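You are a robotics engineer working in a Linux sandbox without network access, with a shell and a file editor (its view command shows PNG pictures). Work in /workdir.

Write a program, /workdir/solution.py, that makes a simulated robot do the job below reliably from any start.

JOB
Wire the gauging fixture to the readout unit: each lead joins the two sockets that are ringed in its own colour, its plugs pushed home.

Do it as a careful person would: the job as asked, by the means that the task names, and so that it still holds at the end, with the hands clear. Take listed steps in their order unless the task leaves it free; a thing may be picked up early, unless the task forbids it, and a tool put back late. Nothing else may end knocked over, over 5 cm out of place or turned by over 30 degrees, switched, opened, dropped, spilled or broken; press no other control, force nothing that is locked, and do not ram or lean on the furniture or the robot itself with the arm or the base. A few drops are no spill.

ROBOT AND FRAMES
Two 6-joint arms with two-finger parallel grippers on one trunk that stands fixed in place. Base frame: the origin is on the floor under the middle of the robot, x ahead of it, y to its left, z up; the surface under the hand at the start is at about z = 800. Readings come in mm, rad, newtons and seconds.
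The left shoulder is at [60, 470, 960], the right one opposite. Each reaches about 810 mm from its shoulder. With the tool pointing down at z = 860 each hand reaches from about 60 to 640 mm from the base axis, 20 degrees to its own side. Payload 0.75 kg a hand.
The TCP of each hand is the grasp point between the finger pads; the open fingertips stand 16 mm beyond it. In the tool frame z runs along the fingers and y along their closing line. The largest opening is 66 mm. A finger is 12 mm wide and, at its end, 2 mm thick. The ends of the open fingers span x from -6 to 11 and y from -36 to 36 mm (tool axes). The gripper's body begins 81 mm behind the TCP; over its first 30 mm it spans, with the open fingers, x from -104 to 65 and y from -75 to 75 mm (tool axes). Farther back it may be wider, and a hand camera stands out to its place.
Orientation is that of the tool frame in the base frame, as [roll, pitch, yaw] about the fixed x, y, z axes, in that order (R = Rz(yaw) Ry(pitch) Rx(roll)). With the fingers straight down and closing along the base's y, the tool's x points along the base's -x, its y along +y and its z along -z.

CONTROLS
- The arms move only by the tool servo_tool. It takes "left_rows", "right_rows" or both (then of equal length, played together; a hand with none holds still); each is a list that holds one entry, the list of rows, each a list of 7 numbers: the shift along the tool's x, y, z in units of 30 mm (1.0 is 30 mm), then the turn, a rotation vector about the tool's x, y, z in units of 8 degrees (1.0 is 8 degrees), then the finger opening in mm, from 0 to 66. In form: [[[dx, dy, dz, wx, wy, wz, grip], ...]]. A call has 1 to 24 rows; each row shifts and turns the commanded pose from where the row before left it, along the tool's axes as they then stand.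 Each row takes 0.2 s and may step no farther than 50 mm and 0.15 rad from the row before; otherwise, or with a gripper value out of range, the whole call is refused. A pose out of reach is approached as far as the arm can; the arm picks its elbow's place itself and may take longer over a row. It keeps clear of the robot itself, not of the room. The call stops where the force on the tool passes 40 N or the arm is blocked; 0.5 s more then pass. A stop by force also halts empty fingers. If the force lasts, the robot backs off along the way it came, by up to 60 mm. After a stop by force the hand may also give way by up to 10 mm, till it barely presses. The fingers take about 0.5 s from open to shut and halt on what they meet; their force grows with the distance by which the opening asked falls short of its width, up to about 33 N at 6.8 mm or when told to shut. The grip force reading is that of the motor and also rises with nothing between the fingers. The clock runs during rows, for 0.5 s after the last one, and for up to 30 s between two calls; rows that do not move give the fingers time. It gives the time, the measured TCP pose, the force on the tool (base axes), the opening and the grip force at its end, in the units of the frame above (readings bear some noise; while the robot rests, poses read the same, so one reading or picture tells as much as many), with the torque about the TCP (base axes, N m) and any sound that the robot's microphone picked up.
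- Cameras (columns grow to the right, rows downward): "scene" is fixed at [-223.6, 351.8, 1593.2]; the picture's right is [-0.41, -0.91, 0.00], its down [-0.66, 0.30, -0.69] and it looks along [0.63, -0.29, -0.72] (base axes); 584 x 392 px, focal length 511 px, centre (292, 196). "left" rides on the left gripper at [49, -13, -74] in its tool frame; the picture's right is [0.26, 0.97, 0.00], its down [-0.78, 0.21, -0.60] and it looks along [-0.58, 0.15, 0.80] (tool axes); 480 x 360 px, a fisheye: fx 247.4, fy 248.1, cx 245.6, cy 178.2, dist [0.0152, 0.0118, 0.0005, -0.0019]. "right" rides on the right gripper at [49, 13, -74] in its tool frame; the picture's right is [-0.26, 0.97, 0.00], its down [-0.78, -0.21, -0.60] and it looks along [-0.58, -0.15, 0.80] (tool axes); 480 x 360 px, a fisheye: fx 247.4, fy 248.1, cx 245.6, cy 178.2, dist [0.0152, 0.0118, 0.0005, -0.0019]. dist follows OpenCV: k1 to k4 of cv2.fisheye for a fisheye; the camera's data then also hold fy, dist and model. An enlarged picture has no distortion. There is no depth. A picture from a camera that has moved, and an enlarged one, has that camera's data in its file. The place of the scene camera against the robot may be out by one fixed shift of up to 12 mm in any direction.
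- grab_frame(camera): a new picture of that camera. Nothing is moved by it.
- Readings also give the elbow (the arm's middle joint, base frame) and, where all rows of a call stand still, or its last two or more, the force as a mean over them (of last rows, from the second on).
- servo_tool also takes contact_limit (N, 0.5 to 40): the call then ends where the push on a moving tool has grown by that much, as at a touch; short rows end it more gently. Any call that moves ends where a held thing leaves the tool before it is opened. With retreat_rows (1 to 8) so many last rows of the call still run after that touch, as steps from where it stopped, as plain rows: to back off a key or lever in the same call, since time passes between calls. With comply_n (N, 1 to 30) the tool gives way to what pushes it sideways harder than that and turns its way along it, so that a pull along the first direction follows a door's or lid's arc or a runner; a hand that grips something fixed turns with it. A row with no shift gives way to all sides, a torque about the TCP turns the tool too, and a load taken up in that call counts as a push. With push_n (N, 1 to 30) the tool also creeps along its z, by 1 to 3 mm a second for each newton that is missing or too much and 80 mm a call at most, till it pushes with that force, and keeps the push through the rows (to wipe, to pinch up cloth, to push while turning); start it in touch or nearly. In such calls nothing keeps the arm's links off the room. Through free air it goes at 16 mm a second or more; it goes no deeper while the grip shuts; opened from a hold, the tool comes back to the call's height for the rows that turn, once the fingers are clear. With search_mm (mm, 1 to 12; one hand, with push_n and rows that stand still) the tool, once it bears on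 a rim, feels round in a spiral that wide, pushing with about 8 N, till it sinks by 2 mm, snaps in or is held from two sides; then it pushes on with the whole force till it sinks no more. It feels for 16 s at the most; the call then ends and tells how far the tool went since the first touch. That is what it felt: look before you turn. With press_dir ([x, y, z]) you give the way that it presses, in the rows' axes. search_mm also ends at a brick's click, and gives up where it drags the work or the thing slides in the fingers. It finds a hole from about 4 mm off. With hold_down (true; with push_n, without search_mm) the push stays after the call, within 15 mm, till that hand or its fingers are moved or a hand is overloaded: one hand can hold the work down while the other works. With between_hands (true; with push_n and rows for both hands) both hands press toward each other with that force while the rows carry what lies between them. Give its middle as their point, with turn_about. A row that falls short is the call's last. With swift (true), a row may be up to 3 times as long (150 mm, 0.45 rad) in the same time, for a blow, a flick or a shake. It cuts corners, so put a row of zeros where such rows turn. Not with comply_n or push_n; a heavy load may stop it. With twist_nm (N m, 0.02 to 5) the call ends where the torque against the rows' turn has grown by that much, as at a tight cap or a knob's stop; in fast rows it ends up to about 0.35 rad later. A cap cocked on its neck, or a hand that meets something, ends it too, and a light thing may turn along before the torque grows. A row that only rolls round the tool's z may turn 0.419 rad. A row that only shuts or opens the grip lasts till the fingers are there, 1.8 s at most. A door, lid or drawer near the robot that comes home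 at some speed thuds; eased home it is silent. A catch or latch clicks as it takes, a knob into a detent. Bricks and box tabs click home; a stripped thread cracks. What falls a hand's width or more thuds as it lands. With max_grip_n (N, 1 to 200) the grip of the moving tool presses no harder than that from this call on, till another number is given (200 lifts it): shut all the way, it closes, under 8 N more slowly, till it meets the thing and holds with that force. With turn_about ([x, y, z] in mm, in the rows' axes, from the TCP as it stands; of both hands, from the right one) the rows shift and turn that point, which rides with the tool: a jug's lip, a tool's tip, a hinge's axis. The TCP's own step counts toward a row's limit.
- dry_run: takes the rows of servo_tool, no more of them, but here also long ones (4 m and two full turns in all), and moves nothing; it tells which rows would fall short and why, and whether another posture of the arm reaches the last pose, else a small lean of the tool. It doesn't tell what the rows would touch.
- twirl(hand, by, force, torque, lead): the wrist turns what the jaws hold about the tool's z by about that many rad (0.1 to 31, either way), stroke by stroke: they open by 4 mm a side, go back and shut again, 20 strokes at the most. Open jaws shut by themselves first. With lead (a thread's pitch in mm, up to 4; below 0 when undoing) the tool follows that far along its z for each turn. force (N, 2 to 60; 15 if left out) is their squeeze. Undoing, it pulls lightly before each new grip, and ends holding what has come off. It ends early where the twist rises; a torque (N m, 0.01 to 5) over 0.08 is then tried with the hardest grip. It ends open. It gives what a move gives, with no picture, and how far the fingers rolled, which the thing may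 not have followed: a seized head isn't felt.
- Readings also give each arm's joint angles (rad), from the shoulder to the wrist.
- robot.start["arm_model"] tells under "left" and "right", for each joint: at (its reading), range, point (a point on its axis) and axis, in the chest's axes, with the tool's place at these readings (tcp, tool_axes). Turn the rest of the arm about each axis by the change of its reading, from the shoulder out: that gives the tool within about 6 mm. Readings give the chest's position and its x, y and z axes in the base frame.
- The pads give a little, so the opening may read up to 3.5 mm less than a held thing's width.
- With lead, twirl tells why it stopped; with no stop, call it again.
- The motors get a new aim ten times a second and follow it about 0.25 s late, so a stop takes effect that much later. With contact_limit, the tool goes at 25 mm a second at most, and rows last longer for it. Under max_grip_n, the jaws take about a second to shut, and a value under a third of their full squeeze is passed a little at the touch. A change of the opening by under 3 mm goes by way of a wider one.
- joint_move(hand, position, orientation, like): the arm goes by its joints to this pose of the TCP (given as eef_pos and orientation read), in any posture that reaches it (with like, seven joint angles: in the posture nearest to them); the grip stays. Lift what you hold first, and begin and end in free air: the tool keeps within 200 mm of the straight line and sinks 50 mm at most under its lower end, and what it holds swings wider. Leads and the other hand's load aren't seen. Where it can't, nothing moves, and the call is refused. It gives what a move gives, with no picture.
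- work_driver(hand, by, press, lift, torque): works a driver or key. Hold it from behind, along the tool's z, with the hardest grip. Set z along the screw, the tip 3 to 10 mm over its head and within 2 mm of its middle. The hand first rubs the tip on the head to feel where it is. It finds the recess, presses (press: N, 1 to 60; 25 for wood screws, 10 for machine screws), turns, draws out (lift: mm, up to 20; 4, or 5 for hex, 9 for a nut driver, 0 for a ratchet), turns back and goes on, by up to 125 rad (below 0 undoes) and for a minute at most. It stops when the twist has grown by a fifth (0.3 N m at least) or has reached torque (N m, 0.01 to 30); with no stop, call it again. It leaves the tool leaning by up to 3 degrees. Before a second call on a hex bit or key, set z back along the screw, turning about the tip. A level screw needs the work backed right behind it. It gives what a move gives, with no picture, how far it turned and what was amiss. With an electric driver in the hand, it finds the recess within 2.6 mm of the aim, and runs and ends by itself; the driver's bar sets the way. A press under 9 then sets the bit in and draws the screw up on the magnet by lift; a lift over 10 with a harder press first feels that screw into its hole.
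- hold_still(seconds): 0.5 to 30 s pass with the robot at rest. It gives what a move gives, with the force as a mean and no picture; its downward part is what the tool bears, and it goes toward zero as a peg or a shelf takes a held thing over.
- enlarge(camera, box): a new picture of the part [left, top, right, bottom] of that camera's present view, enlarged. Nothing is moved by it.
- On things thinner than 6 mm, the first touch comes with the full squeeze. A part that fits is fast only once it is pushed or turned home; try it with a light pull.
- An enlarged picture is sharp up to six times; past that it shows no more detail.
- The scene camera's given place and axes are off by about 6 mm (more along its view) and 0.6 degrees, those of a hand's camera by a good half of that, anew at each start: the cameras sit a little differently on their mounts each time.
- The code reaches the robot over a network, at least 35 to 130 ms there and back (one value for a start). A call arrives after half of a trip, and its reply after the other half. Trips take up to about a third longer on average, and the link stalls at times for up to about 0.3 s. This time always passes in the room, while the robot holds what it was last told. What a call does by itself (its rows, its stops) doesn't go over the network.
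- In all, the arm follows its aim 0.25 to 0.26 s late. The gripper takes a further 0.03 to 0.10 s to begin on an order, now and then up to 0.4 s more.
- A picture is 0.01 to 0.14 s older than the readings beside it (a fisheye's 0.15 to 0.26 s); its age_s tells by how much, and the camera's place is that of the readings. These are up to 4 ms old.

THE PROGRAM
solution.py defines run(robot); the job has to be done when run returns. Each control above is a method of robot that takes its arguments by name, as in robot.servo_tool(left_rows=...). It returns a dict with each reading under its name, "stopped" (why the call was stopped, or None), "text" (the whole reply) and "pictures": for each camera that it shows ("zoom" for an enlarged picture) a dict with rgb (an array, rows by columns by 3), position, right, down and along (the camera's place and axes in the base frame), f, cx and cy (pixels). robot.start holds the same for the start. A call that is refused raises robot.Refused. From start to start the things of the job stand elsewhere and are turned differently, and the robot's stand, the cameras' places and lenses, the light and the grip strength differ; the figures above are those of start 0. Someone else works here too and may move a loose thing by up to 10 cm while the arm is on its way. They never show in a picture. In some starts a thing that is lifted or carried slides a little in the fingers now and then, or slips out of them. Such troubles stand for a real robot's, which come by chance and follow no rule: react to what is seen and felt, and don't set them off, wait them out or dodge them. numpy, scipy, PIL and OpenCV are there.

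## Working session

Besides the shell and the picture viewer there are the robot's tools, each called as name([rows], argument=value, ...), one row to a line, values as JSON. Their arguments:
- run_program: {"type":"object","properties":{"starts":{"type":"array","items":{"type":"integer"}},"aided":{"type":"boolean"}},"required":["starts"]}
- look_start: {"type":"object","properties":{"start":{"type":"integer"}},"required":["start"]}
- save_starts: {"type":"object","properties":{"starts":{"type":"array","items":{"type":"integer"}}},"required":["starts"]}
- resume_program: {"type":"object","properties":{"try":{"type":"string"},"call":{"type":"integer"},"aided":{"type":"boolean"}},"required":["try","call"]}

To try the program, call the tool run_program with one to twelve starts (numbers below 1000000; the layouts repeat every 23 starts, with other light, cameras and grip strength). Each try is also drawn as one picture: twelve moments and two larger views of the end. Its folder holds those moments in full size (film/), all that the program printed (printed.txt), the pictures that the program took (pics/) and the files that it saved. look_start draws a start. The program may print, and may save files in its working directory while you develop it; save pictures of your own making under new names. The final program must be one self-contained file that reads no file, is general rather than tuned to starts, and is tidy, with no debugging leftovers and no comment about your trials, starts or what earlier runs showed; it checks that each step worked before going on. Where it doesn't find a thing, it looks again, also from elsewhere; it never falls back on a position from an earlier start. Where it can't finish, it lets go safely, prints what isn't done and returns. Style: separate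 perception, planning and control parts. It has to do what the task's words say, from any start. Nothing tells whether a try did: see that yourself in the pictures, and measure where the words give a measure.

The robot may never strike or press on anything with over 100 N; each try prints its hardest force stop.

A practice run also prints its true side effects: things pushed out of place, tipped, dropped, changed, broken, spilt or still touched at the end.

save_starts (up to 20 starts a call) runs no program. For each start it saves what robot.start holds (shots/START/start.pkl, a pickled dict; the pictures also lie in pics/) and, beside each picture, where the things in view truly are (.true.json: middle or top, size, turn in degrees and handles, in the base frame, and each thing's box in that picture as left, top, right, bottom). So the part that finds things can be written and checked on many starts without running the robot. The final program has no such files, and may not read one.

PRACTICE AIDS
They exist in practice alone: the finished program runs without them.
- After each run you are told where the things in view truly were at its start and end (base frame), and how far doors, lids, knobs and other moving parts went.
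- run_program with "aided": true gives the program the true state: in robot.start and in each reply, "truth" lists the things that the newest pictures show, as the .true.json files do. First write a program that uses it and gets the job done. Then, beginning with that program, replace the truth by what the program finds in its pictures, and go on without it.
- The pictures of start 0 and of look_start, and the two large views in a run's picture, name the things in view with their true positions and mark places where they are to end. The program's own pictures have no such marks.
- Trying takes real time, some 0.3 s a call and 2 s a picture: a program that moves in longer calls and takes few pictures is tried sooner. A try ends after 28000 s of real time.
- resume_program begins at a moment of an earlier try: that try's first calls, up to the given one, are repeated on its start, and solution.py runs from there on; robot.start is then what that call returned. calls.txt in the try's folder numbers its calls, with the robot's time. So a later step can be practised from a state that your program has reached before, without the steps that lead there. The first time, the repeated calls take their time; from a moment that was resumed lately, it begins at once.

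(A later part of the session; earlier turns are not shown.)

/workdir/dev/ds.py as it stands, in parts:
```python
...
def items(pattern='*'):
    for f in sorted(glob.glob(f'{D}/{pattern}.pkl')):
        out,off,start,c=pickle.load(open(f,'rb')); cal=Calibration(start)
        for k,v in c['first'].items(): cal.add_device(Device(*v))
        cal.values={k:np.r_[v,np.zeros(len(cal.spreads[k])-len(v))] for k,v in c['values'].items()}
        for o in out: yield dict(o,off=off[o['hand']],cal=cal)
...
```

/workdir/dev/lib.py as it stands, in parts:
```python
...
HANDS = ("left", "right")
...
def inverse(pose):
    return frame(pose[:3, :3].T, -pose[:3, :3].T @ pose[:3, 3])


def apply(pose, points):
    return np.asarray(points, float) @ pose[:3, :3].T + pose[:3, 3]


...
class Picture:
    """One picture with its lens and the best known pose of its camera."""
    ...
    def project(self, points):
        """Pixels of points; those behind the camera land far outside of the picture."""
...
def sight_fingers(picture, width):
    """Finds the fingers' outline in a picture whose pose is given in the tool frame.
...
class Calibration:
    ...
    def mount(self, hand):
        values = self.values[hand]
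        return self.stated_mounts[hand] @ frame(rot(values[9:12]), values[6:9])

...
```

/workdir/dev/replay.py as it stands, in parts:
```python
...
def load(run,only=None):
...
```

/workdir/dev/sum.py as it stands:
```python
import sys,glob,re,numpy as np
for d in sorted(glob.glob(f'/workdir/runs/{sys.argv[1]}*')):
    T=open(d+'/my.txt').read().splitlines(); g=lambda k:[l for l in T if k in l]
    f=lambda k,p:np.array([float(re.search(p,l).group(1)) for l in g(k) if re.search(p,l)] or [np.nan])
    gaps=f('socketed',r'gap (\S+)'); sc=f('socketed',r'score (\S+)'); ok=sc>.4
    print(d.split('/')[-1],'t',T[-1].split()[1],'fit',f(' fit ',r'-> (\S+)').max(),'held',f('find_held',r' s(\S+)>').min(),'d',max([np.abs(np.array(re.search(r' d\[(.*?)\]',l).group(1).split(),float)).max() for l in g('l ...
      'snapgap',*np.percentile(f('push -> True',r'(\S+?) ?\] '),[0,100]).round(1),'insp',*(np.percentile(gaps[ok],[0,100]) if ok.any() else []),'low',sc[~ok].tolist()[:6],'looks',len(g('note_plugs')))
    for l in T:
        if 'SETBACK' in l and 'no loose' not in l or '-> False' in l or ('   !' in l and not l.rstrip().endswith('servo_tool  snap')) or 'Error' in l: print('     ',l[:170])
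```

run_program(starts=[299,305,306,307,311,312,313,314,317,319,320,321])

```text
start 299: the program ran to its end; ended at 928 s after 546 calls; force stops 0; side effects: none; picture: runs/025_start299/film.png
truly, at the start (base frame, mm): green lead middle [251.0, 151.0, 802.0]; green plug middle [247.0, 400.0, 806.0], turned 0.0 degrees; green plug middle [248.0, -97.0, 806.0], turned -180.0 degrees; red lead middle [295.0, 120.0, 803.0]; red plug middle [292.0, 364.0, 806.0], turned 0.0 degrees; red plug middle [292.0, -124.0, 806.0], turned 180.0 degrees; blue lead middle [325.0, 120.0, 803.0]; blue plug middle [321.0, 369.0, 806.0], turned 0.0 degrees; blue plug middle [321.0, -129.0, 806.0], turned 180.0 degrees; yellow lead middle [364.0, 147.0, 803.0]; yellow plug middle [357.0, 390.0, 806.0], turned 1.0 degrees; yellow plug middle [364.0, -97.0, 806.0], turned -179.0 degrees; dial arm middle [588.0, 316.0, 925.0], turned to -0.0 degrees (shut 0.0, open 100.0); drill bush middle [334.0, -240.0, 815.0], turned -90.0 degrees; drill bush middle [370.0, -240.0, 815.0], turned -90.0 degrees; drill bush middle [406.0, -240.0, 815.0], turned -90.0 degrees
truly, at the end (base frame, mm): green lead middle [388.0, 89.0, 857.0]; green plug middle [428.0, 235.0, 881.0], turned -61.0 degrees; green plug middle [253.0, -89.0, 807.0], turned -36.0 degrees; red lead middle [387.0, 154.0, 858.0]; red plug middle [428.0, 315.0, 881.0], turned -69.0 degrees; red plug middle [295.0, -43.0, 807.0], turned 159.0 degrees; blue lead middle [390.0, 63.0, 842.0]; blue plug middle [428.0, 195.0, 881.0], turned -72.0 degrees; blue plug middle [345.0, -135.0, 807.0], turned 18.0 degrees; yellow lead middle [419.0, 134.0, 872.0]; yellow plug middle [428.0, 275.0,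 881.0], turned -59.0 degrees; yellow plug middle [367.0, -59.0, 806.0], turned -3.0 degrees; shaft blank middle [274.0, -480.0, 819.0], turned 90.0 degrees; bush plate middle [338.0, -480.0, 806.0], turned -88.0 degrees; vee block middle [332.0, -685.0, 815.0], turned -12.0 degrees; 8 mm GO ring gauge middle [535.0, 515.0, 805.0], turned -103.0 degrees
truly, parts that move: dial arm turns from 0 (shut) to 100 (open) degrees: -0 at the start, -0 to -0 on the way, -0 at the end; dial needle turns from 0 (shut) to 576 (open) degrees: -0.1 at the start, -0.1 to -0.1 on the way, -0.1 at the end; dial plunger slides from 0 (shut) to 8 (open) mm: -0 at the start, -0 to -0 on the way, -0 at the end
en at the readout: the plug slipped out as it was lifted
green at the readout: the fingers closed to 0.0 mm, which is not a plug
yellow at the readout: the fingers closed to 0.0 mm, which is not a plug
yellow at the readout: the fingers closed to 0.0 mm, which is not a plug
yellow at the readout: the fingers closed to 0.0 mm, which is not a plug
yellow at the readout: the fingers closed to 0.0 mm, which is not a plug
blue at the readout: the fingers closed to 9.5 mm, which is not a plug
blue at the readout: the plug slipped out as it was lifted
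blue at the readout: the fingers closed to 0.0 mm, which is not a plug
blue at the readout: the fingers closed to 0.0 mm, which is not a plug
red at the readout: the fingers closed to 0.0 mm, which is not a plug
red at the readout: the fingers closed to 0.0 mm, which is not a plug
red at the readout: the fingers closed to 0.0 mm, which is not a plug
red at the readout: the fingers closed to 0.0 mm, which is not a plug
green at the readout: the fingers closed to 0.0 mm, which is not a plug
green at the readout: the fingers closed to 0.0 mm, which is not a plug
green at the readout: the fingers closed to 0.0 mm, which is not a plug
green at the readout: the fingers closed to 0.0 mm, which is not a plug
yellow at the readout: the fingers closed to 0.0 mm, which is not a plug
yellow at the readout: the fingers closed to 0.0 mm, which is not a plug
yellow at the readout: the fingers closed to 0.0 mm, which is not a plug
yellow at the readout: the fingers closed to 0.0 mm, which is not a plug
blue at the readout: the fingers closed to 0.0 mm, which is not a plug
blue at the readout: the fingers closed to 0.0 mm, which is not a plug
blue at the readout: the fingers closed to 0.0 mm, which is not a plug
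blue at the readout: the fingers closed to 0.0 mm, which is not a plug
red at the readout: the fingers closed to 0.0 mm, which is not a plug
red at the readout: the fingers closed to 0.0 mm, which is not a plug
red at the readout: the fingers closed to 0.0 mm, which is not a plug
red at the readout: the fingers closed to 0.0 mm, which is not a plug
green at the readout: the fingers closed to 0.0 mm, which is not a plug
green at the readout: the fingers closed to 0.0 mm, which is not a plug
green at the readout: the fingers closed to 0.0 mm, which is not a plug
green at the readout: the fingers closed to 0.0 mm, which is not a plug
Not done: yellow at the readout, blue at the readout, red at the readout, green at the readout

start 305: the program ran to its end; ended at 474 s after 229 calls; force stops 0; side effects: none; picture: runs/025_start305/film.png
truly, at the start (base frame, mm): green lead middle [275.0, -59.0, 802.0]; green plug middle [260.0, 189.0, 806.0], turned 3.0 degrees; green plug middle [286.0, -307.0, 806.0], turned -176.0 degrees; red lead middle [300.0, 20.0, 803.0]; red plug middle [292.0, 263.0, 806.0], turned 0.0 degrees; red plug middle [311.0, -224.0, 806.0], turned -178.0 degrees; blue lead middle [325.0, 20.0, 803.0]; blue plug middle [323.0, 269.0, 806.0], turned 180.0 degrees; blue plug middle [325.0, -229.0, 806.0], turned 1.0 degrees; yellow lead middle [366.0, 11.0, 803.0]; yellow plug middle [365.0, 255.0, 806.0], turned -1.0 degrees; yellow plug middle [359.0, -233.0, 806.0], turned 179.0 degrees; drill bush middle [334.0, -340.0, 815.0], turned -90.0 degrees; drill bush middle [370.0, -340.0, 815.0], turned -90.0 degrees; drill bush middle [406.0, -340.0, 815.0], turned -90.0 degrees; drill bush middle [334.0, -376.0, 815.0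], turned -90.0 degrees
truly, at the end (base frame, mm): green lead middle [358.0, -25.0, 859.0]; green plug middle [428.0, 135.0, 881.0], turned -76.0 degrees; green plug middle [377.0, -176.0, 830.0], turned -87.0 degrees; red lead middle [364.0, 39.0, 873.0]; red plug middle [428.0, 214.0, 881.0], turned -66.0 degrees; red plug middle [378.0, -135.0, 830.0], turned -89.0 degrees; blue lead middle [358.0, -8.0, 853.0]; blue plug middle [428.0, 95.0, 881.0], turned -69.0 degrees; blue plug middle [376.0, -95.0, 830.0], turned -88.0 degrees; yellow lead middle [392.0, 44.0, 874.0]; yellow plug middle [428.0, 174.0, 881.0], turned -26.0 degrees; yellow plug middle [378.0, -55.0, 829.0], turned -100.0 degrees; shaft blank middle [274.0, -580.0, 819.0], turned 90.0 degrees; bush plate middle [338.0, -580.0, 806.0], turned -89.0 degrees; drill bush middle [334.0, -376.0, 815.0], turned -90.0 degrees; drill bush middle [370.0, -376.0, 815.0], turned -90.0 degrees
truly, parts that move: dial arm turns from 0 (shut) to 100 (open) degrees: -0 at the start, -0 to -0 on the way, -0 at the end; dial needle turns from 0 (shut) to 576 (open) degrees: -0.1 at the start, -0.1 to -0.1 on the way, -0.1 at the end; dial plunger slides from 0 (shut) to 8 (open) mm: -0 at the start, -0 to -0 on the way, -0 at the end
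All four leads are connected.

start 306: the program ran to its end; ended at 479 s after 224 calls; force stops 0; side effects: none; picture: runs/025_start306/film.png
truly, at the start (base frame, mm): green lead middle [281.0, 102.0, 803.0]; green plug middle [297.0, 350.0, 806.0], turned -6.0 degrees; green plug middle [260.0, -146.0, 806.0], turned 174.0 degrees; red lead middle [286.0, 19.0, 803.0]; red plug middle [259.0, 259.0, 806.0], turned 15.0 degrees; red plug middle [282.0, -225.0, 806.0], turned 179.0 degrees; blue lead middle [325.0, 20.0, 803.0]; blue plug middle [321.0, 269.0, 806.0], turned 0.0 degrees; blue plug middle [321.0, -229.0, 806.0], turned 180.0 degrees; yellow lead middle [362.0, 29.0, 803.0]; yellow plug middle [360.0, 273.0, 806.0], turned 0.0 degrees; yellow plug middle [357.0, -214.0, 806.0], turned 180.0 degrees; drill bush middle [334.0, -340.0, 815.0], turned -90.0 degrees; drill bush middle [370.0, -340.0, 815.0], turned -90.0 degrees; drill bush middle [406.0, -340.0, 815.0], turned -90.0 degrees; drill bush middle [334.0, -376.0, 815.0], turned -90.0 degrees
truly, at the end (base frame, mm): green lead middle [344.0, -17.0, 855.0]; green plug middle [428.0, 135.0, 881.0], turned -63.0 degrees; green plug middle [378.0, -175.0, 830.0], turned -99.0 degrees; red lead middle [364.0, 42.0, 863.0]; red plug middle [428.0, 215.0, 881.0], turned -54.0 degrees; red plug middle [378.0, -135.0, 830.0], turned -94.0 degrees; blue lead middle [374.0, -2.0, 875.0]; blue plug middle [428.0, 95.0, 881.0], turned -64.0 degrees; blue plug middle [377.0, -95.0, 831.0], turned -73.0 degrees; yellow lead middle [383.0, 49.0, 867.0]; yellow plug middle [428.0, 175.0, 881.0], turned -52.0 degrees; yellow plug middle [377.0, -55.0, 831.0], turned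 -69.0 degrees; shaft blank middle [274.0, -580.0, 819.0], turned 90.0 degrees; bush plate middle [338.0, -580.0, 806.0], turned -89.0 degrees; drill bush middle [334.0, -376.0, 815.0], turned -90.0 degrees; drill bush middle [370.0, -376.0, 815.0], turned -90.0 degrees
truly, parts that move: dial arm turns from 0 (shut) to 100 (open) degrees: -0 at the start, -0 to -0 on the way, -0 at the end; dial plunger slides from 0 (shut) to 8 (open) mm: -0 at the start, -0 to -0 on the way, -0 at the end; dial needle turns from 0 (shut) to 576 (open) degrees: -0.1 at the start, -0.1 to -0.1 on the way, -0.1 at the end; right bench drawer slides from 0 (shut) to 340 (open) mm: 0 at the start, 0 to 0 on the way, 0 at the end
All four leads are connected.

start 307: the program ran to its end; ended at 496 s after 237 calls; force stops 0; side effects: none; picture: runs/025_start307/film.png
truly, at the start (base frame, mm): green lead middle [253.0, -5.0, 802.0]; green plug middle [245.0, 244.0, 806.0], turned 1.0 degrees; green plug middle [254.0, -254.0, 806.0], turned -179.0 degrees; red lead middle [342.0, 29.0, 803.0]; red plug middle [284.0, 266.0, 806.0], turned 8.0 degrees; red plug middle [394.0, -207.0, 806.0], turned -175.0 degrees; blue lead middle [322.0, 70.0, 803.0]; blue plug middle [321.0, 319.0, 806.0], turned 0.0 degrees; blue plug middle [321.0, -179.0, 806.0], turned 180.0 degrees; yellow lead middle [354.0, 70.0, 803.0]; yellow plug middle [350.0, 314.0, 806.0], turned 0.0 degrees; yellow plug middle [350.0, -173.0, 806.0], turned -180.0 degrees; drill bush middle [334.0, -290.0, 815.0], turned -90.0 degrees; drill bush middle [370.0, -290.0, 815.0], turned -90.0 degrees; drill bush middle [406.0, -290.0, 815.0], turned -90.0 degrees; drill bush middle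 [334.0, -326.0, 815.0], turned -90.0 degrees
truly, at the end (base frame, mm): green lead middle [360.0, 36.0, 853.0]; green plug middle [428.0, 185.0, 881.0], turned -81.0 degrees; green plug middle [378.0, -125.0, 830.0], turned -90.0 degrees; red lead middle [373.0, 86.0, 863.0]; red plug middle [428.0, 264.0, 881.0], turned 12.0 degrees; red plug middle [378.0, -85.0, 830.0], turned -93.0 degrees; blue lead middle [412.0, 54.0, 869.0]; blue plug middle [428.0, 145.0, 881.0], turned 1.0 degrees; blue plug middle [378.0, -45.0, 830.0], turned -96.0 degrees; yellow lead middle [369.0, 98.0, 849.0]; yellow plug middle [428.0, 225.0, 881.0], turned -91.0 degrees; yellow plug middle [378.0, -5.0, 829.0], turned -99.0 degrees; shaft blank middle [274.0, -530.0, 819.0], turned 90.0 degrees; bush plate middle [338.0, -530.0, 806.0], turned -88.0 degrees; drill bush middle [334.0, -326.0, 815.0], turned -90.0 degrees; drill bush middle [370.0, -326.0, 815.0], turned -90.0 degrees
truly, parts that move: dial arm turns from 0 (shut) to 100 (open) degrees: -0 at the start, -0 to -0 on the way, -0 at the end; dial needle turns from 0 (shut) to 576 (open) degrees: -0.1 at the start, -0.1 to -0.1 on the way, -0.1 at the end; dial plunger slides from 0 (shut) to 8 (open) mm: -0 at the start, -0 to -0 on the way, -0 at the end; right bench drawer slides from 0 (shut) to 340 (open) mm: 0 at the start, 0 to 0 on the way, 0 at the end
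All four leads are connected.

start 311: the program ran to its end; ended at 456 s after 222 calls; force stops 0; side effects: none; picture: runs/025_start311/film.png
truly, at the start (base frame, mm): green lead middle [304.0, -31.0, 802.0]; green plug middle [295.0, 218.0, 806.0], turned 1.0 degrees; green plug middle [305.0, -279.0, 806.0], turned -179.0 degrees; red lead middle [342.0, -18.0, 803.0]; red plug middle [335.0, 226.0, 806.0], turned 1.0 degrees; red plug middle [341.0, -261.0, 806.0], turned -179.0 degrees; blue lead middle [362.0, -128.0, 803.0]; blue plug middle [376.0, 121.0, 806.0], turned -4.0 degrees; blue plug middle [340.0, -375.0, 806.0], turned 176.0 degrees; yellow lead middle [395.0, -48.0, 803.0]; yellow plug middle [406.0, 196.0, 806.0], turned -4.0 degrees; yellow plug middle [376.0, -290.0, 806.0], turned 176.0 degrees; drill bush middle [384.0, -390.0, 815.0], turned -90.0 degrees; drill bush middle [420.0, -390.0, 815.0], turned -90.0 degrees; dial arm middle [638.0, 166.0, 925.0], turned to -0.0 degrees (shut 0.0, open 100.0); drill bush middle [384.0, -426.0, 815.0], turned -90.0 degrees
truly, at the end (base frame, mm): green lead middle [392.0, -68.0, 858.0]; green plug middle [478.0, 85.0, 881.0], turned -65.0 degrees; green plug middle [426.0, -225.0, 830.0], turned -86.0 degrees; red lead middle [418.0, -8.0, 869.0]; red plug middle [478.0, 165.0, 881.0], turned -38.0 degrees; red plug middle [427.0, -184.0, 830.0], turned -92.0 degrees; blue lead middle [413.0, -83.0, 852.0]; blue plug middle [478.0, 45.0, 881.0], turned 136.0 degrees; blue plug middle [427.0, -145.0, 830.0], turned -91.0 degrees; yellow lead middle [416.0, -9.0, 865.0]; yellow plug middle [478.0, 125.0, 881.0], turned -131.0 degrees; yellow plug middle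 [427.0, -105.0, 830.0], turned -95.0 degrees; drill bush middle [384.0, -426.0, 815.0], turned -90.0 degrees; thumb nut middle [323.0, -430.0, 807.0], turned -90.0 degrees; drill bush middle [420.0, -426.0, 815.0], turned -90.0 degrees; drill bush middle [384.0, -390.0, 815.0], turned -90.0 degrees
truly, parts that move: dial arm turns from 0 (shut) to 100 (open) degrees: -0 at the start, -0 to -0 on the way, -0 at the end; dial needle turns from 0 (shut) to 576 (open) degrees: -0.1 at the start, -0.1 to -0.1 on the way, -0.1 at the end; dial plunger slides from 0 (shut) to 8 (open) mm: -0 at the start, -0 to -0 on the way, -0 at the end; right bench drawer slides from 0 (shut) to 340 (open) mm: 0 at the start, 0 to 0 on the way, 0 at the end
All four leads are connected.

start 312: the program ran to its end; ended at 502 s after 256 calls; force stops 0; side effects: none; picture: runs/025_start312/film.png
truly, at the start (base frame, mm): green lead middle [264.0, 79.0, 802.0]; green plug middle [260.0, 328.0, 806.0], turned 0.0 degrees; green plug middle [259.0, -169.0, 806.0], turned 180.0 degrees; red lead middle [335.0, 150.0, 804.0]; red plug middle [371.0, 390.0, 806.0], turned -4.0 degrees; red plug middle [286.0, -87.0, 806.0], turned 171.0 degrees; blue lead middle [312.0, 73.0, 803.0]; blue plug middle [299.0, 322.0, 806.0], turned 2.0 degrees; blue plug middle [318.0, -176.0, 806.0], turned -178.0 degrees; yellow lead middle [356.0, 72.0, 802.0]; yellow plug middle [333.0, 314.0, 806.0], turned 10.0 degrees; yellow plug middle [357.0, -172.0, 806.0], turned -179.0 degrees; dial arm middle [588.0, 266.0, 925.0], turned to -0.0 degrees (shut 0.0, open 100.0); drill bush middle [334.0, -290.0, 815.0], turned -90.0 degrees; drill bush middle [370.0, -290.0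, 815.0], turned -90.0 degrees; drill bush middle [406.0, -290.0, 815.0], turned -90.0 degrees
truly, at the end (base frame, mm): green lead middle [344.0, 32.0, 854.0]; green plug middle [428.0, 184.0, 881.0], turned -44.0 degrees; green plug middle [378.0, -125.0, 830.0], turned -94.0 degrees; red lead middle [363.0, 92.0, 861.0]; red plug middle [428.0, 264.0, 882.0], turned -43.0 degrees; red plug middle [377.0, -84.0, 830.0], turned -96.0 degrees; blue lead middle [359.0, 57.0, 848.0]; blue plug middle [428.0, 145.0, 881.0], turned 5.0 degrees; blue plug middle [378.0, -45.0, 830.0], turned -98.0 degrees; yellow lead middle [375.0, 100.0, 865.0]; yellow plug middle [428.0, 225.0, 881.0], turned -79.0 degrees; yellow plug middle [377.0, -5.0, 829.0], turned -108.0 degrees; shaft blank middle [274.0, -530.0, 819.0], turned 90.0 degrees; bush plate middle [338.0, -530.0, 806.0], turned -89.0 degrees; drill bush middle [334.0, -326.0, 815.0], turned -90.0 degrees; drill bush middle [370.0, -326.0, 815.0], turned -90.0 degrees
truly, parts that move: dial arm turns from 0 (shut) to 100 (open) degrees: -0 at the start, -0 to -0 on the way, -0 at the end; dial needle turns from 0 (shut) to 576 (open) degrees: -0.1 at the start, -0.1 to -0.1 on the way, -0.1 at the end; dial plunger slides from 0 (shut) to 8 (open) mm: -0 at the start, -0 to -0 on the way, -0 at the end; right bench drawer slides from 0 (shut) to 340 (open) mm: 0 at the start, 0 to 0 on the way, 0 at the end
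All four leads are connected.

start 313: the program ran to its end; ended at 455 s after 219 calls; force stops 0; side effects: none; picture: runs/025_start313/film.png
truly, at the start (base frame, mm): green lead middle [304.0, -51.0, 802.0]; green plug middle [295.0, 198.0, 806.0], turned 1.0 degrees; green plug middle [305.0, -299.0, 806.0], turned -179.0 degrees; red lead middle [345.0, -30.0, 803.0]; red plug middle [342.0, 214.0, 806.0], turned 0.0 degrees; red plug middle [342.0, -274.0, 806.0], turned 180.0 degrees; blue lead middle [375.0, -30.0, 803.0]; blue plug middle [371.0, 219.0, 806.0], turned 0.0 degrees; blue plug middle [371.0, -279.0, 806.0], turned 180.0 degrees; yellow lead middle [415.0, -28.0, 803.0]; yellow plug middle [409.0, 216.0, 806.0], turned 1.0 degrees; yellow plug middle [413.0, -272.0, 806.0], turned -180.0 degrees; drill bush middle [384.0, -390.0, 815.0], turned -90.0 degrees; drill bush middle [420.0, -390.0, 815.0], turned -90.0 degrees; drill bush middle [456.0, -390.0, 815.0], turned -90.0 degrees; drill bush middle [384.0, -426.0, 815.0], turned -90.0 degrees
truly, at the end (base frame, mm): green lead middle [405.0, -70.0, 859.0]; green plug middle [478.0, 85.0, 881.0], turned -54.0 degrees; green plug middle [428.0, -225.0, 830.0], turned -91.0 degrees; red lead middle [411.0, -12.0, 856.0]; red plug middle [479.0, 164.0, 882.0], turned -34.0 degrees; red plug middle [427.0, -184.0, 830.0], turned -88.0 degrees; blue lead middle [432.0, -72.0, 861.0]; blue plug middle [478.0, 44.0, 882.0], turned -42.0 degrees; blue plug middle [428.0, -146.0, 830.0], turned -83.0 degrees; yellow lead middle [447.0, -7.0, 874.0]; yellow plug middle [478.0, 125.0, 881.0], turned -2.0 degrees; yellow plug middle [428.0, -105.0, 830.0],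 turned 87.0 degrees; drill bush middle [384.0, -426.0, 815.0], turned -90.0 degrees; thumb nut middle [323.0, -430.0, 807.0], turned -90.0 degrees; drill bush middle [420.0, -426.0, 815.0], turned -90.0 degrees; drill bush middle [384.0, -390.0, 815.0], turned -90.0 degrees
truly, parts that move: dial needle turns from 0 (shut) to 576 (open) degrees: -0.1 at the start, -0.1 to -0.1 on the way, -0.1 at the end; dial arm turns from 0 (shut) to 100 (open) degrees: -0 at the start, -0 to -0 on the way, -0 at the end; dial plunger slides from 0 (shut) to 8 (open) mm: -0 at the start, -0 to -0 on the way, -0 at the end
All four leads are connected.

start 314: the program ran to its end; ended at 464 s after 222 calls; force stops 0; side effects: none; picture: runs/025_start314/film.png
truly, at the start (base frame, mm): green lead middle [320.0, 129.0, 802.0]; green plug middle [322.0, 378.0, 806.0], turned -1.0 degrees; green plug middle [311.0, -120.0, 806.0], turned 179.0 degrees; red lead middle [338.0, 56.0, 803.0]; red plug middle [336.0, 299.0, 806.0], turned 0.0 degrees; red plug middle [333.0, -188.0, 806.0], turned 180.0 degrees; blue lead middle [375.0, 70.0, 803.0]; blue plug middle [371.0, 319.0, 806.0], turned 0.0 degrees; blue plug middle [371.0, -179.0, 806.0], turned 180.0 degrees; yellow lead middle [416.0, 64.0, 803.0]; yellow plug middle [407.0, 308.0, 806.0], turned 1.0 degrees; yellow plug middle [417.0, -180.0, 806.0], turned -179.0 degrees; dial arm middle [638.0, 266.0, 925.0], turned to -0.0 degrees (shut 0.0, open 100.0); drill bush middle [384.0, -290.0, 815.0], turned -90.0 degrees; drill bush middle [420.0, -290.0, 815.0], turned -90.0 degrees; thumb nut middle [323.0, -330.0, 807.0], turned -90.0 degrees
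truly, at the end (base frame, mm): green lead middle [412.0, 35.0, 858.0]; green plug middle [478.0, 185.0, 881.0], turned -57.0 degrees; green plug middle [428.0, -125.0, 830.0], turned -98.0 degrees; red lead middle [407.0, 88.0, 865.0]; red plug middle [478.0, 265.0, 881.0], turned -53.0 degrees; red plug middle [428.0, -85.0, 830.0], turned -91.0 degrees; blue lead middle [433.0, 40.0, 873.0]; blue plug middle [478.0, 144.0, 882.0], turned -54.0 degrees; blue plug middle [428.0, -45.0, 830.0], turned -91.0 degrees; yellow lead middle [446.0, 89.0, 873.0]; yellow plug middle [478.0, 225.0, 881.0], turned 18.0 degrees; yellow plug middle [427.0, -5.0, 831.0], turned 77.0 degrees; shaft blank middle [324.0, -530.0, 819.0], turned 90.0 degrees; bush plate middle [388.0, -530.0, 806.0], turned -89.0 degrees; drill bush middle [384.0, -326.0, 815.0], turned -90.0 degrees; thumb nut middle [323.0, -330.0, 807.0], turned -90.0 degrees
truly, parts that move: dial arm turns from 0 (shut) to 100 (open) degrees: -0 at the start, -0 to -0 on the way, -0 at the end; dial needle turns from 0 (shut) to 576 (open) degrees: -0.1 at the start, -0.1 to -0.1 on the way, -0.1 at the end; dial plunger slides from 0 (shut) to 8 (open) mm: -0 at the start, -0 to -0 on the way, -0 at the end
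All four leads are connected.

start 317: the program ran to its end; ended at 452 s after 220 calls; force stops 0; side effects: none; picture: runs/025_start317/film.png
truly, at the start (base frame, mm): green lead middle [316.0, -80.0, 802.0]; green plug middle [313.0, 169.0, 806.0], turned 0.0 degrees; green plug middle [313.0, -329.0, 806.0], turned 180.0 degrees; red lead middle [345.0, -80.0, 803.0]; red plug middle [342.0, 164.0, 806.0], turned 0.0 degrees; red plug middle [342.0, -324.0, 806.0], turned 180.0 degrees; blue lead middle [375.0, -80.0, 803.0]; blue plug middle [371.0, 169.0, 806.0], turned 0.0 degrees; blue plug middle [371.0, -329.0, 806.0], turned 180.0 degrees; yellow lead middle [418.0, -101.0, 803.0]; yellow plug middle [414.0, 143.0, 806.0], turned 0.0 degrees; yellow plug middle [414.0, -345.0, 806.0], turned 180.0 degrees; drill bush middle [384.0, -440.0, 815.0], turned -90.0 degrees; drill bush middle [420.0, -440.0, 815.0], turned -90.0 degrees; drill bush middle [456.0, -440.0, 815.0], turned -90.0 degrees; dial arm middle [638.0, 116.0, 925.0], turned to -0.0 degrees (shut 0.0, open 100.0)
truly, at the end (base frame, mm): green lead middle [400.0, -120.0, 861.0]; green plug middle [478.0, 35.0, 881.0], turned -70.0 degrees; green plug middle [428.0, -275.0, 830.0], turned 93.0 degrees; red lead middle [408.0, -60.0, 857.0]; red plug middle [478.0, 115.0, 881.0], turned -54.0 degrees; red plug middle [427.0, -234.0, 831.0], turned -88.0 degrees; blue lead middle [439.0, -116.0, 859.0]; blue plug middle [478.0, -5.0, 881.0], turned 27.0 degrees; blue plug middle [428.0, -195.0, 830.0], turned -84.0 degrees; yellow lead middle [442.0, -59.0, 871.0]; yellow plug middle [478.0, 75.0, 881.0], turned 2.0 degrees; yellow plug middle [428.0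, -155.0, 830.0], turned -95.0 degrees; drill bush middle [384.0, -476.0, 815.0], turned -90.0 degrees; thumb nut middle [323.0, -480.0, 807.0], turned -90.0 degrees; drill bush middle [384.0, -440.0, 815.0], turned -90.0 degrees; drill bush middle [420.0, -476.0, 815.0], turned -90.0 degrees
truly, parts that move: dial arm turns from 0 (shut) to 100 (open) degrees: -0 at the start, -0 to -0 on the way, -0 at the end; dial needle turns from 0 (shut) to 576 (open) degrees: -0.1 at the start, -0.1 to -0.1 on the way, -0.1 at the end; dial plunger slides from 0 (shut) to 8 (open) mm: -0 at the start, -0 to -0 on the way, -0 at the end; right bench drawer slides from 0 (shut) to 340 (open) mm: 0 at the start, 0 to 0 on the way, 0 at the end
All four leads are connected.

start 319: the program ran to its end; ended at 770 s after 339 calls; force stops 0; side effects: none; picture: runs/025_start319/film.png
truly, at the start (base frame, mm): green lead middle [282.0, 33.0, 802.0]; green plug middle [259.0, 278.0, 806.0], turned 4.0 degrees; green plug middle [292.0, -206.0, 806.0], turned 166.0 degrees; red lead middle [285.0, 119.0, 803.0]; red plug middle [284.0, 363.0, 806.0], turned -1.0 degrees; red plug middle [265.0, -123.0, 806.0], turned 174.0 degrees; blue lead middle [325.0, 120.0, 803.0]; blue plug middle [321.0, 369.0, 806.0], turned 0.0 degrees; blue plug middle [321.0, -129.0, 806.0], turned 179.0 degrees; yellow lead middle [371.0, 134.0, 803.0]; yellow plug middle [367.0, 378.0, 806.0], turned 0.0 degrees; yellow plug middle [367.0, -110.0, 806.0], turned 180.0 degrees; drill bush middle [334.0, -240.0, 815.0], turned -90.0 degrees; drill bush middle [370.0, -240.0, 815.0], turned -90.0 degrees; drill bush middle [406.0, -240.0, 815.0], turned -90.0 degrees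; drill bush middle [334.0, -276.0, 815.0], turned -90.0 degrees
truly, at the end (base frame, mm): green lead middle [351.0, 83.0, 856.0]; green plug middle [428.0, 235.0, 881.0], turned -14.0 degrees; green plug middle [378.0, -75.0, 830.0], turned 110.0 degrees; red lead middle [369.0, 141.0, 878.0]; red plug middle [428.0, 315.0, 881.0], turned -9.0 degrees; red plug middle [377.0, -34.0, 830.0], turned -97.0 degrees; blue lead middle [375.0, 92.0, 849.0]; blue plug middle [428.0, 195.0, 881.0], turned -55.0 degrees; blue plug middle [378.0, 5.0, 830.0], turned -94.0 degrees; yellow lead middle [386.0, 148.0, 859.0]; yellow plug middle [428.0, 275.0, 881.0], turned 13.0 degrees; yellow plug middle [378.0, 45.0, 830.0], turned 87.0 degrees; shaft blank middle [274.0, -480.0, 819.0], turned 90.0 degrees; bush plate middle [338.0, -480.0, 806.0], turned -88.0 degrees; vee block middle [332.0, -685.0, 815.0], turned -12.0 degrees; drill bush middle [334.0, -276.0, 815.0], turned -90.0 degrees
truly, parts that move: dial arm turns from 0 (shut) to 100 (open) degrees: -0 at the start, -0 to -0 on the way, -0 at the end; dial plunger slides from 0 (shut) to 8 (open) mm: -0 at the start, -0 to -0 on the way, -0 at the end; dial needle turns from 0 (shut) to 576 (open) degrees: -0.1 at the start, -0.1 to -0.1 on the way, -0.1 at the end
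green at the readout: something is in the way of the fingers
green at the readout: the fingers closed to 0.0 mm, which is not a cable
All four leads are connected.

start 320: the program ran to its end; ended at 451 s after 219 calls; force stops 0; side effects: none; picture: runs/025_start320/film.png
truly, at the start (base frame, mm): green lead middle [354.0, 21.0, 802.0]; green plug middle [344.0, 270.0, 806.0], turned 2.0 degrees; green plug middle [357.0, -227.0, 806.0], turned -179.0 degrees; red lead middle [391.0, -15.0, 803.0]; red plug middle [383.0, 229.0, 806.0], turned 1.0 degrees; red plug middle [391.0, -258.0, 806.0], turned -179.0 degrees; blue lead middle [425.0, 20.0, 803.0]; blue plug middle [421.0, 269.0, 806.0], turned 0.0 degrees; blue plug middle [421.0, -229.0, 806.0], turned 180.0 degrees; yellow lead middle [474.0, 42.0, 803.0]; yellow plug middle [484.0, 286.0, 806.0], turned -3.0 degrees; yellow plug middle [457.0, -201.0, 806.0], turned 177.0 degrees; drill bush middle [434.0, -340.0, 815.0], turned -90.0 degrees; drill bush middle [470.0, -340.0, 815.0], turned -90.0 degrees; thumb nut middle [373.0, -380.0, 807.0], turned -90.0 degrees; drill bush middle [434.0, -376.0, 815.0], turned -90.0 degrees
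truly, at the end (base frame, mm): green lead middle [456.0, -22.0, 855.0]; green plug middle [528.0, 135.0, 881.0], turned -58.0 degrees; green plug middle [478.0, -175.0, 830.0], turned -91.0 degrees; red lead middle [478.0, 33.0, 850.0]; red plug middle [528.0, 215.0, 881.0], turned -32.0 degrees; red plug middle [477.0, -134.0, 830.0], turned -96.0 degrees; blue lead middle [487.0, -11.0, 865.0]; blue plug middle [528.0, 94.0, 881.0], turned -54.0 degrees; blue plug middle [477.0, -95.0, 830.0], turned -86.0 degrees; yellow lead middle [491.0, 46.0, 887.0]; yellow plug middle [528.0, 175.0, 881.0], turned -25.0 degrees; yellow plug middle [477.0, -55.0, 831.0], turned -45.0 degrees; shaft blank middle [374.0, -580.0, 819.0], turned 90.0 degrees; thumb nut middle [373.0, -380.0, 807.0], turned -90.0 degrees; bush plate middle [438.0, -580.0, 806.0], turned -89.0 degrees; drill bush middle [434.0, -376.0, 815.0], turned -90.0 degrees
truly, parts that move: dial needle turns from 0 (shut) to 576 (open) degrees: -0.1 at the start, -0.1 to -0.1 on the way, -0.1 at the end; dial arm turns from 0 (shut) to 100 (open) degrees: -0 at the start, -0 to -0 on the way, -0 at the end; dial plunger slides from 0 (shut) to 8 (open) mm: -0 at the start, -0 to -0 on the way, -0 at the end
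All four leads are connected.

start 321: the program ran to its end; ended at 469 s after 217 calls; force stops 0; side effects: none; picture: runs/025_start321/film.png
truly, at the start (base frame, mm): green lead middle [263.0, 54.0, 802.0]; green plug middle [259.0, 303.0, 806.0], turned 1.0 degrees; green plug middle [257.0, -194.0, 806.0], turned 180.0 degrees; red lead middle [283.0, 128.0, 803.0]; red plug middle [263.0, 371.0, 806.0], turned 5.0 degrees; red plug middle [277.0, -113.0, 806.0], turned 169.0 degrees; blue lead middle [310.0, 60.0, 803.0]; blue plug middle [312.0, 309.0, 806.0], turned -1.0 degrees; blue plug middle [300.0, -189.0, 806.0], turned 177.0 degrees; yellow lead middle [364.0, 101.0, 803.0]; yellow plug middle [364.0, 345.0, 806.0], turned -1.0 degrees; yellow plug middle [357.0, -143.0, 806.0], turned 179.0 degrees; dial arm middle [588.0, 266.0, 925.0], turned to -0.0 degrees (shut 0.0, open 100.0); dial plunger middle [575.0, 270.0, 874.0], slid to -0.0 (shut 0.0, open 8.0); drill bush middle [334.0, -290.0, 815.0], turned -90.0 degrees; drill bush middle [370.0, -290.0, 815.0], turned -90.0 degrees
truly, at the end (base frame, mm): green lead middle [370.0, 33.0, 871.0]; green plug middle [428.0, 185.0, 881.0], turned -54.0 degrees; green plug middle [378.0, -125.0, 830.0], turned -97.0 degrees; red lead middle [357.0, 90.0, 869.0]; red plug middle [428.0, 265.0, 881.0], turned -50.0 degrees; red plug middle [378.0, -85.0, 830.0], turned -95.0 degrees; blue lead middle [343.0, 43.0, 847.0]; blue plug middle [428.0, 145.0, 881.0], turned 136.0 degrees; blue plug middle [378.0, -45.0, 830.0], turned -88.0 degrees; yellow lead middle [387.0, 100.0, 867.0]; yellow plug middle [428.0, 225.0, 881.0], turned 18.0 degrees; yellow plug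 middle [378.0, -5.0, 830.0], turned 81.0 degrees; shaft blank middle [274.0, -530.0, 819.0], turned 90.0 degrees; bush plate middle [338.0, -530.0, 806.0], turned -88.0 degrees; drill bush middle [334.0, -326.0, 815.0], turned -90.0 degrees; drill bush middle [370.0, -326.0, 815.0], turned -90.0 degrees
truly, parts that move: dial arm turns from 0 (shut) to 100 (open) degrees: -0 at the start, -0 to -0 on the way, -0 at the end; dial plunger slides from 0 (shut) to 8 (open) mm: -0 at the start, -0 to -0 on the way, -0 at the end; dial needle turns from 0 (shut) to 576 (open) degrees: -0.1 at the start, -0.1 to -0.1 on the way, -0.1 at the end; right bench drawer slides from 0 (shut) to 340 (open) mm: 0 at the start, 0 to 0 on the way, 0 at the end
All four leads are connected.
```

```bash
cd /workdir; export OMP_NUM_THREADS=1; head -42 runs/025_start299/my.txt | cut -c1-260; python dev/sum.py 025 | grep -v -E "^ .*(closed to|slipped out)" | cut -c1-200
```

```text
 22  49.0 fit -> 0.42 7
 22  49.0 fit -> 0.42 8
 22  49.0 fit -> 0.41 8
 22  49.0 learn -> True 
 22  49.0 survey fixture -> None <fixture [435.3 255.7 865.1] 0.000>[-0.1  0.2  0.5  0.3 -2.9  0.6 -0.9 -1.3 -0.  -0.1  0.1  0.1  0.6  1.1  0.2 -0.1 -0.2 -0.1]798.26
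 42  97.9 fit -> 0.58 16
 42  97.9 fit -> 0.58 16
 42  97.9 fit -> 0.58 16
 42  97.9 learn -> True 
 42  97.9 survey readout -> None <readout [399.1 -20.2 827.9] -0.010>[-0.   0.5 -0.3 -2.  -0.6  0.2 -3.4  3.  -5.6 -0.1  0.  -0.8 -2.3  1.9  7.1 -0.8  0.1  0. ]798.41
 49 117.2 fit -> 0.55 19
 49 117.2 fit -> 0.55 19
 49 117.2 fit -> 0.55 19
 49 117.2 learn -> True 
 49 117.2 cross_check fixture -> None [<fixture [433.4 252.3 865.2] -0.007> <readout [395.4 -17.3 828.7] -0.003>][ 0.5  0.1  0.5  0.3 -2.9  0.6][ 0.5  0.3 -0.3 -2.  -0.6  0.2]
 62 155.9 fit -> 0.56 23
 62 155.9 fit -> 0.56 23
 62 155.9 fit -> 0.56 23
 62 155.9 learn -> True 
 62 155.9 cross_check readout -> None [<fixture [434.1 253.6 867.7] -0.005> <readout [395.6 -16.5 830.7] -0.002>][ 0.3 -0.4  0.6  0.3 -2.9  0.5][ 0.5  0.1 -0.3 -2.  -0.7  0.1]
 66 172.2 note_plugs -> [<r [ 296.5 -138.2  807.8] h-90 p1 s0.92> <y [ 368.3 -112.   807.2] h-91 p1 s0.84> <b [ 325.3 -143.3  807.7] h-90 p1 s0.82> <g [ 253.  -111.6  807.4] h-90 p0 s0.82>] 
 68 176.0 note_plugs -> [<y [ 368.5 -111.8  807.1] h-90 p-0 s0.95>] 
 68 176.0 close_in <y [ 368.3 -112.   807.2] h-91 p1 s0.84> readout 21.00 -> [<y [ 368.5 -111.8  807.1] h-90 p-0 s0.95> <G r o21 lean21 roll-18>] 
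 70 179.6 settle -> 0.93 [ 1.6 -1.4  0.3]
 71 181.0 take SETBACK the fingers closed to 0.0 mm, which is not a plug
 75 186.3 note_plugs -> [<y [ 370.8 -111.9  807.3] h-90 p0 s0.93>] 
 75 186.3 close_in <y [ 368.5 -111.8  807.1] h-90 p-0 s0.95> readout 21.00 -> [<y [ 370.8 -111.9  807.3] h-90 p0 s0.93> <G r o21 lean13 roll-18>] 
 77 189.9 settle -> 0.81 [ 0.3 -0.2 -0.8]
 78 191.3 take SETBACK the fingers closed to 0.0 mm, which is not a plug
 82 196.4 note_plugs -> [<y [ 369.5 -112.   807.4] h-91 p0 s0.95>] 
 82 196.4 close_in <y [ 370.8 -111.9  807.3] h-90 p0 s0.93> readout 17.00 -> [<y [ 369.5 -112.   807.4] h-91 p0 s0.95> <G r o17 lean21 roll-18>] 
 84 199.9 settle -> 0.69 [-1.4 -0.7  0.2]
 85 201.1 take SETBACK the fingers closed to 0.0 mm, which is not a plug
 89 205.9 note_plugs -> [<y [ 370.  -112.3  807.4] h-90 p-0 s0.90>] 
 89 205.9 close_in <y [ 369.5 -112.   807.4] h-91 p0 s0.95> readout 25.00 -> [<y [ 370.  -112.3  807.4] h-90 p-0 s0.90> <G r o25 lean6 roll-18>] 
 91 209.2 settle -> 0.73 [ 0.8 -0.2 -0.6]
 92 210.5 take SETBACK the fingers closed to 0.0 mm, which is not a plug
 94 213.1 connect readout yellow -> None 
 96 216.5 note_plugs -> [<r [ 296.7 -137.9  807.8] h-90 p1 s0.95> <b [ 325.5 -143.   807.7] h-91 p1 s0.95>] 
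 96 216.5 close_in <b [ 325.3 -143.3  807.7] h-90 p1 s0.82> readout 21.00 -> [<b [ 325.5 -143.   807.7] h-91 p1 s0.95> <G r o21 lean30 roll0>] 
 98 219.6 settle -> 0.36 [-0.8 -0.3  0.1]
 99 221.0 take SETBACK the fingers closed to 0.0 mm, which is not a plug
025_start299 t 928.0 fit 0.58 held 0.82 d 1.5 snapgap 0.4 0.8 insp -0.5 0.4 low [0.18, 0.15, 0.16, 0.21, 0.18, 0.1] looks 61
      153 290.9    ! servo_tool stopped in row 3 (right hand): the held thing left the tool; the commanded pose is now the measured one 
      177 320.7    ! servo_tool stopped in row 3 (right hand): the held thing left the tool; the commanded pose is now the measured one 
      317 574.0    ! servo_tool stopped in row 3 (right hand): the held thing left the tool; the commanded pose is now the measured one 
025_start305 t 473.6 fit 0.26 held 0.82 d 0.8 snapgap -0.2 1.5 insp -0.2 1.1 low [] looks 15
025_start306 t 479.2 fit 0.47 held 0.76 d 1.3 snapgap -0.3 1.1 insp -0.4 0.1 low [] looks 12
025_start307 t 496.0 fit 0.37 held 0.92 d 1.5 snapgap 0.8 1.6 insp 0.2 1.2 low [] looks 15
025_start311 t 455.8 fit 0.41 held 0.92 d 1.7 snapgap -3.2 0.8 insp 0.1 1.3 low [] looks 13
025_start312 t 501.7 fit 0.26 held 0.85 d 1.6 snapgap -1.6 2.4 insp -0.2 0.6 low [] looks 11
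      158 320.9 push -> False [ 1.2 -5.8  1.7]  w11.6
025_start313 t 454.7 fit 0.3 held 0.86 d 0.6 snapgap -1.6 -0.5 insp 0.1 1.2 low [] looks 10
025_start314 t 464.1 fit 0.4 held 0.84 d 0.7 snapgap 0.5 1.8 insp -0.2 1.2 low [] looks 10
025_start317 t 452.4 fit 0.43 held 0.9 d 0.9 snapgap -1.2 0.0 insp -0.5 0.3 low [] looks 10
025_start319 t 770.2 fit 0.25 held 0.88 d 1.2 snapgap -1.5 0.3 insp 0.0 0.6 low [] looks 48
      167 403.1    ! servo_tool out of reach 
      167 403.1 pinch SETBACK something is in the way of the fingers
      167 403.1 haul_in SETBACK something is in the way of the fingers
025_start320 t 450.9 fit 0.3 held 0.86 d 1.0 snapgap -0.9 0.3 insp 0.1 1.8 low [] looks 10
025_start321 t 468.8 fit 0.26 held 0.86 d 1.2 snapgap -1.1 1.1 insp -0.5 0.1 low [] looks 10
```

```bash
cd /workdir; export OMP_NUM_THREADS=1; cat > dev/fs2.py <<'EOF'
import sys; sys.path.insert(0,'/workdir/dev')
from replay import *
import os
def blends(run):
    L,cal,Ps=load(run,lambda n:n<50)
    out={}
    for h in HANDS:
        ps=[P for n,P in sorted(Ps.items()) if P.hand==h][:8]
        out[h]=dict(ps[0].shot,rgb=np.mean([p.shot['rgb'] for p in ps],0))
    return cal,out
if __name__=='__main__':
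    ims=[]
    for run in sys.argv[1:]:
        cal,B=blends(run)
        for h in ['right']:
            P=Picture(B[h],cal.stated_mounts[h]); pts,nm=sight_fingers(P,66)
            im=cv2.resize(B[h]['rgb'][:,:,::-1].astype(np.uint8),None,fx=1.6,fy=1.6)
            for q in P.project(pts): cv2.circle(im,tuple(np.rint((q+.5)*1.6).astype(int)),1,(0,0,255),-1)
            P2=Picture(B[h],cal.mount(h))
            for q in P2.project(pts): cv2.circle(im,tuple(np.rint((q+.5)*1.6).astype(int)),1,(0,255,255),-1)
            print(run,len(pts),np.round((apply(inverse(cal.mount(h)),pts)*nm).sum(1),1))
            ims.append(im)
    cv2.imwrite('/workdir/view/a.png',np.hstack(ims))
EOF
python dev/fs2.py 025_start299 025_start305
```

```text
025_start299 52 [-0.  -0.1 -0.   0.   0.   0.1  0.2  0.2 -0.1 -0.8 -0.8 -1.   0.2  0.4  0.5  0.9  1.1  1.2 -0.1 -0.1 -0.   0.1  0.1  0.1  0.1  0.1  0.1  0.2 -0.1 -0.1 -0.1  0.   0.1  0.1  0.1  0.1  0.   0.  -0.
 -0.1 -0.1 -0.1 -0.   0.  -0.1  0.   0.  -0.   0.   0.  -0.  -0. ]
025_start305 68 [-0.1 -0.  -0.2 -0.1 -0.1 -0.1 -0.1 -0.1 -0.1 -0.1 -0.1 -0.1 -0.1 -0.1 -0.1 -0.1 -0.1 -0.  -0.1 -0.1  0.2  0.1  0.1  0.1  0.   0.  -0.1 -0.   0.   0.1  0.1  0.1  0.1 -0.1 -0.  -0.  -0.1 -0.1 -0.
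 -0.   0.  -0.1 -0.  -0.  -0.1 -0.   0.   0.1  0.1  0.1  0.1  0.1  0.  -0.  -0.  -0.   0.  -0.  -0.1  0.1  0.  -0.  -0.1  0.1 -0.   0.1 -0.1  0. ]
```

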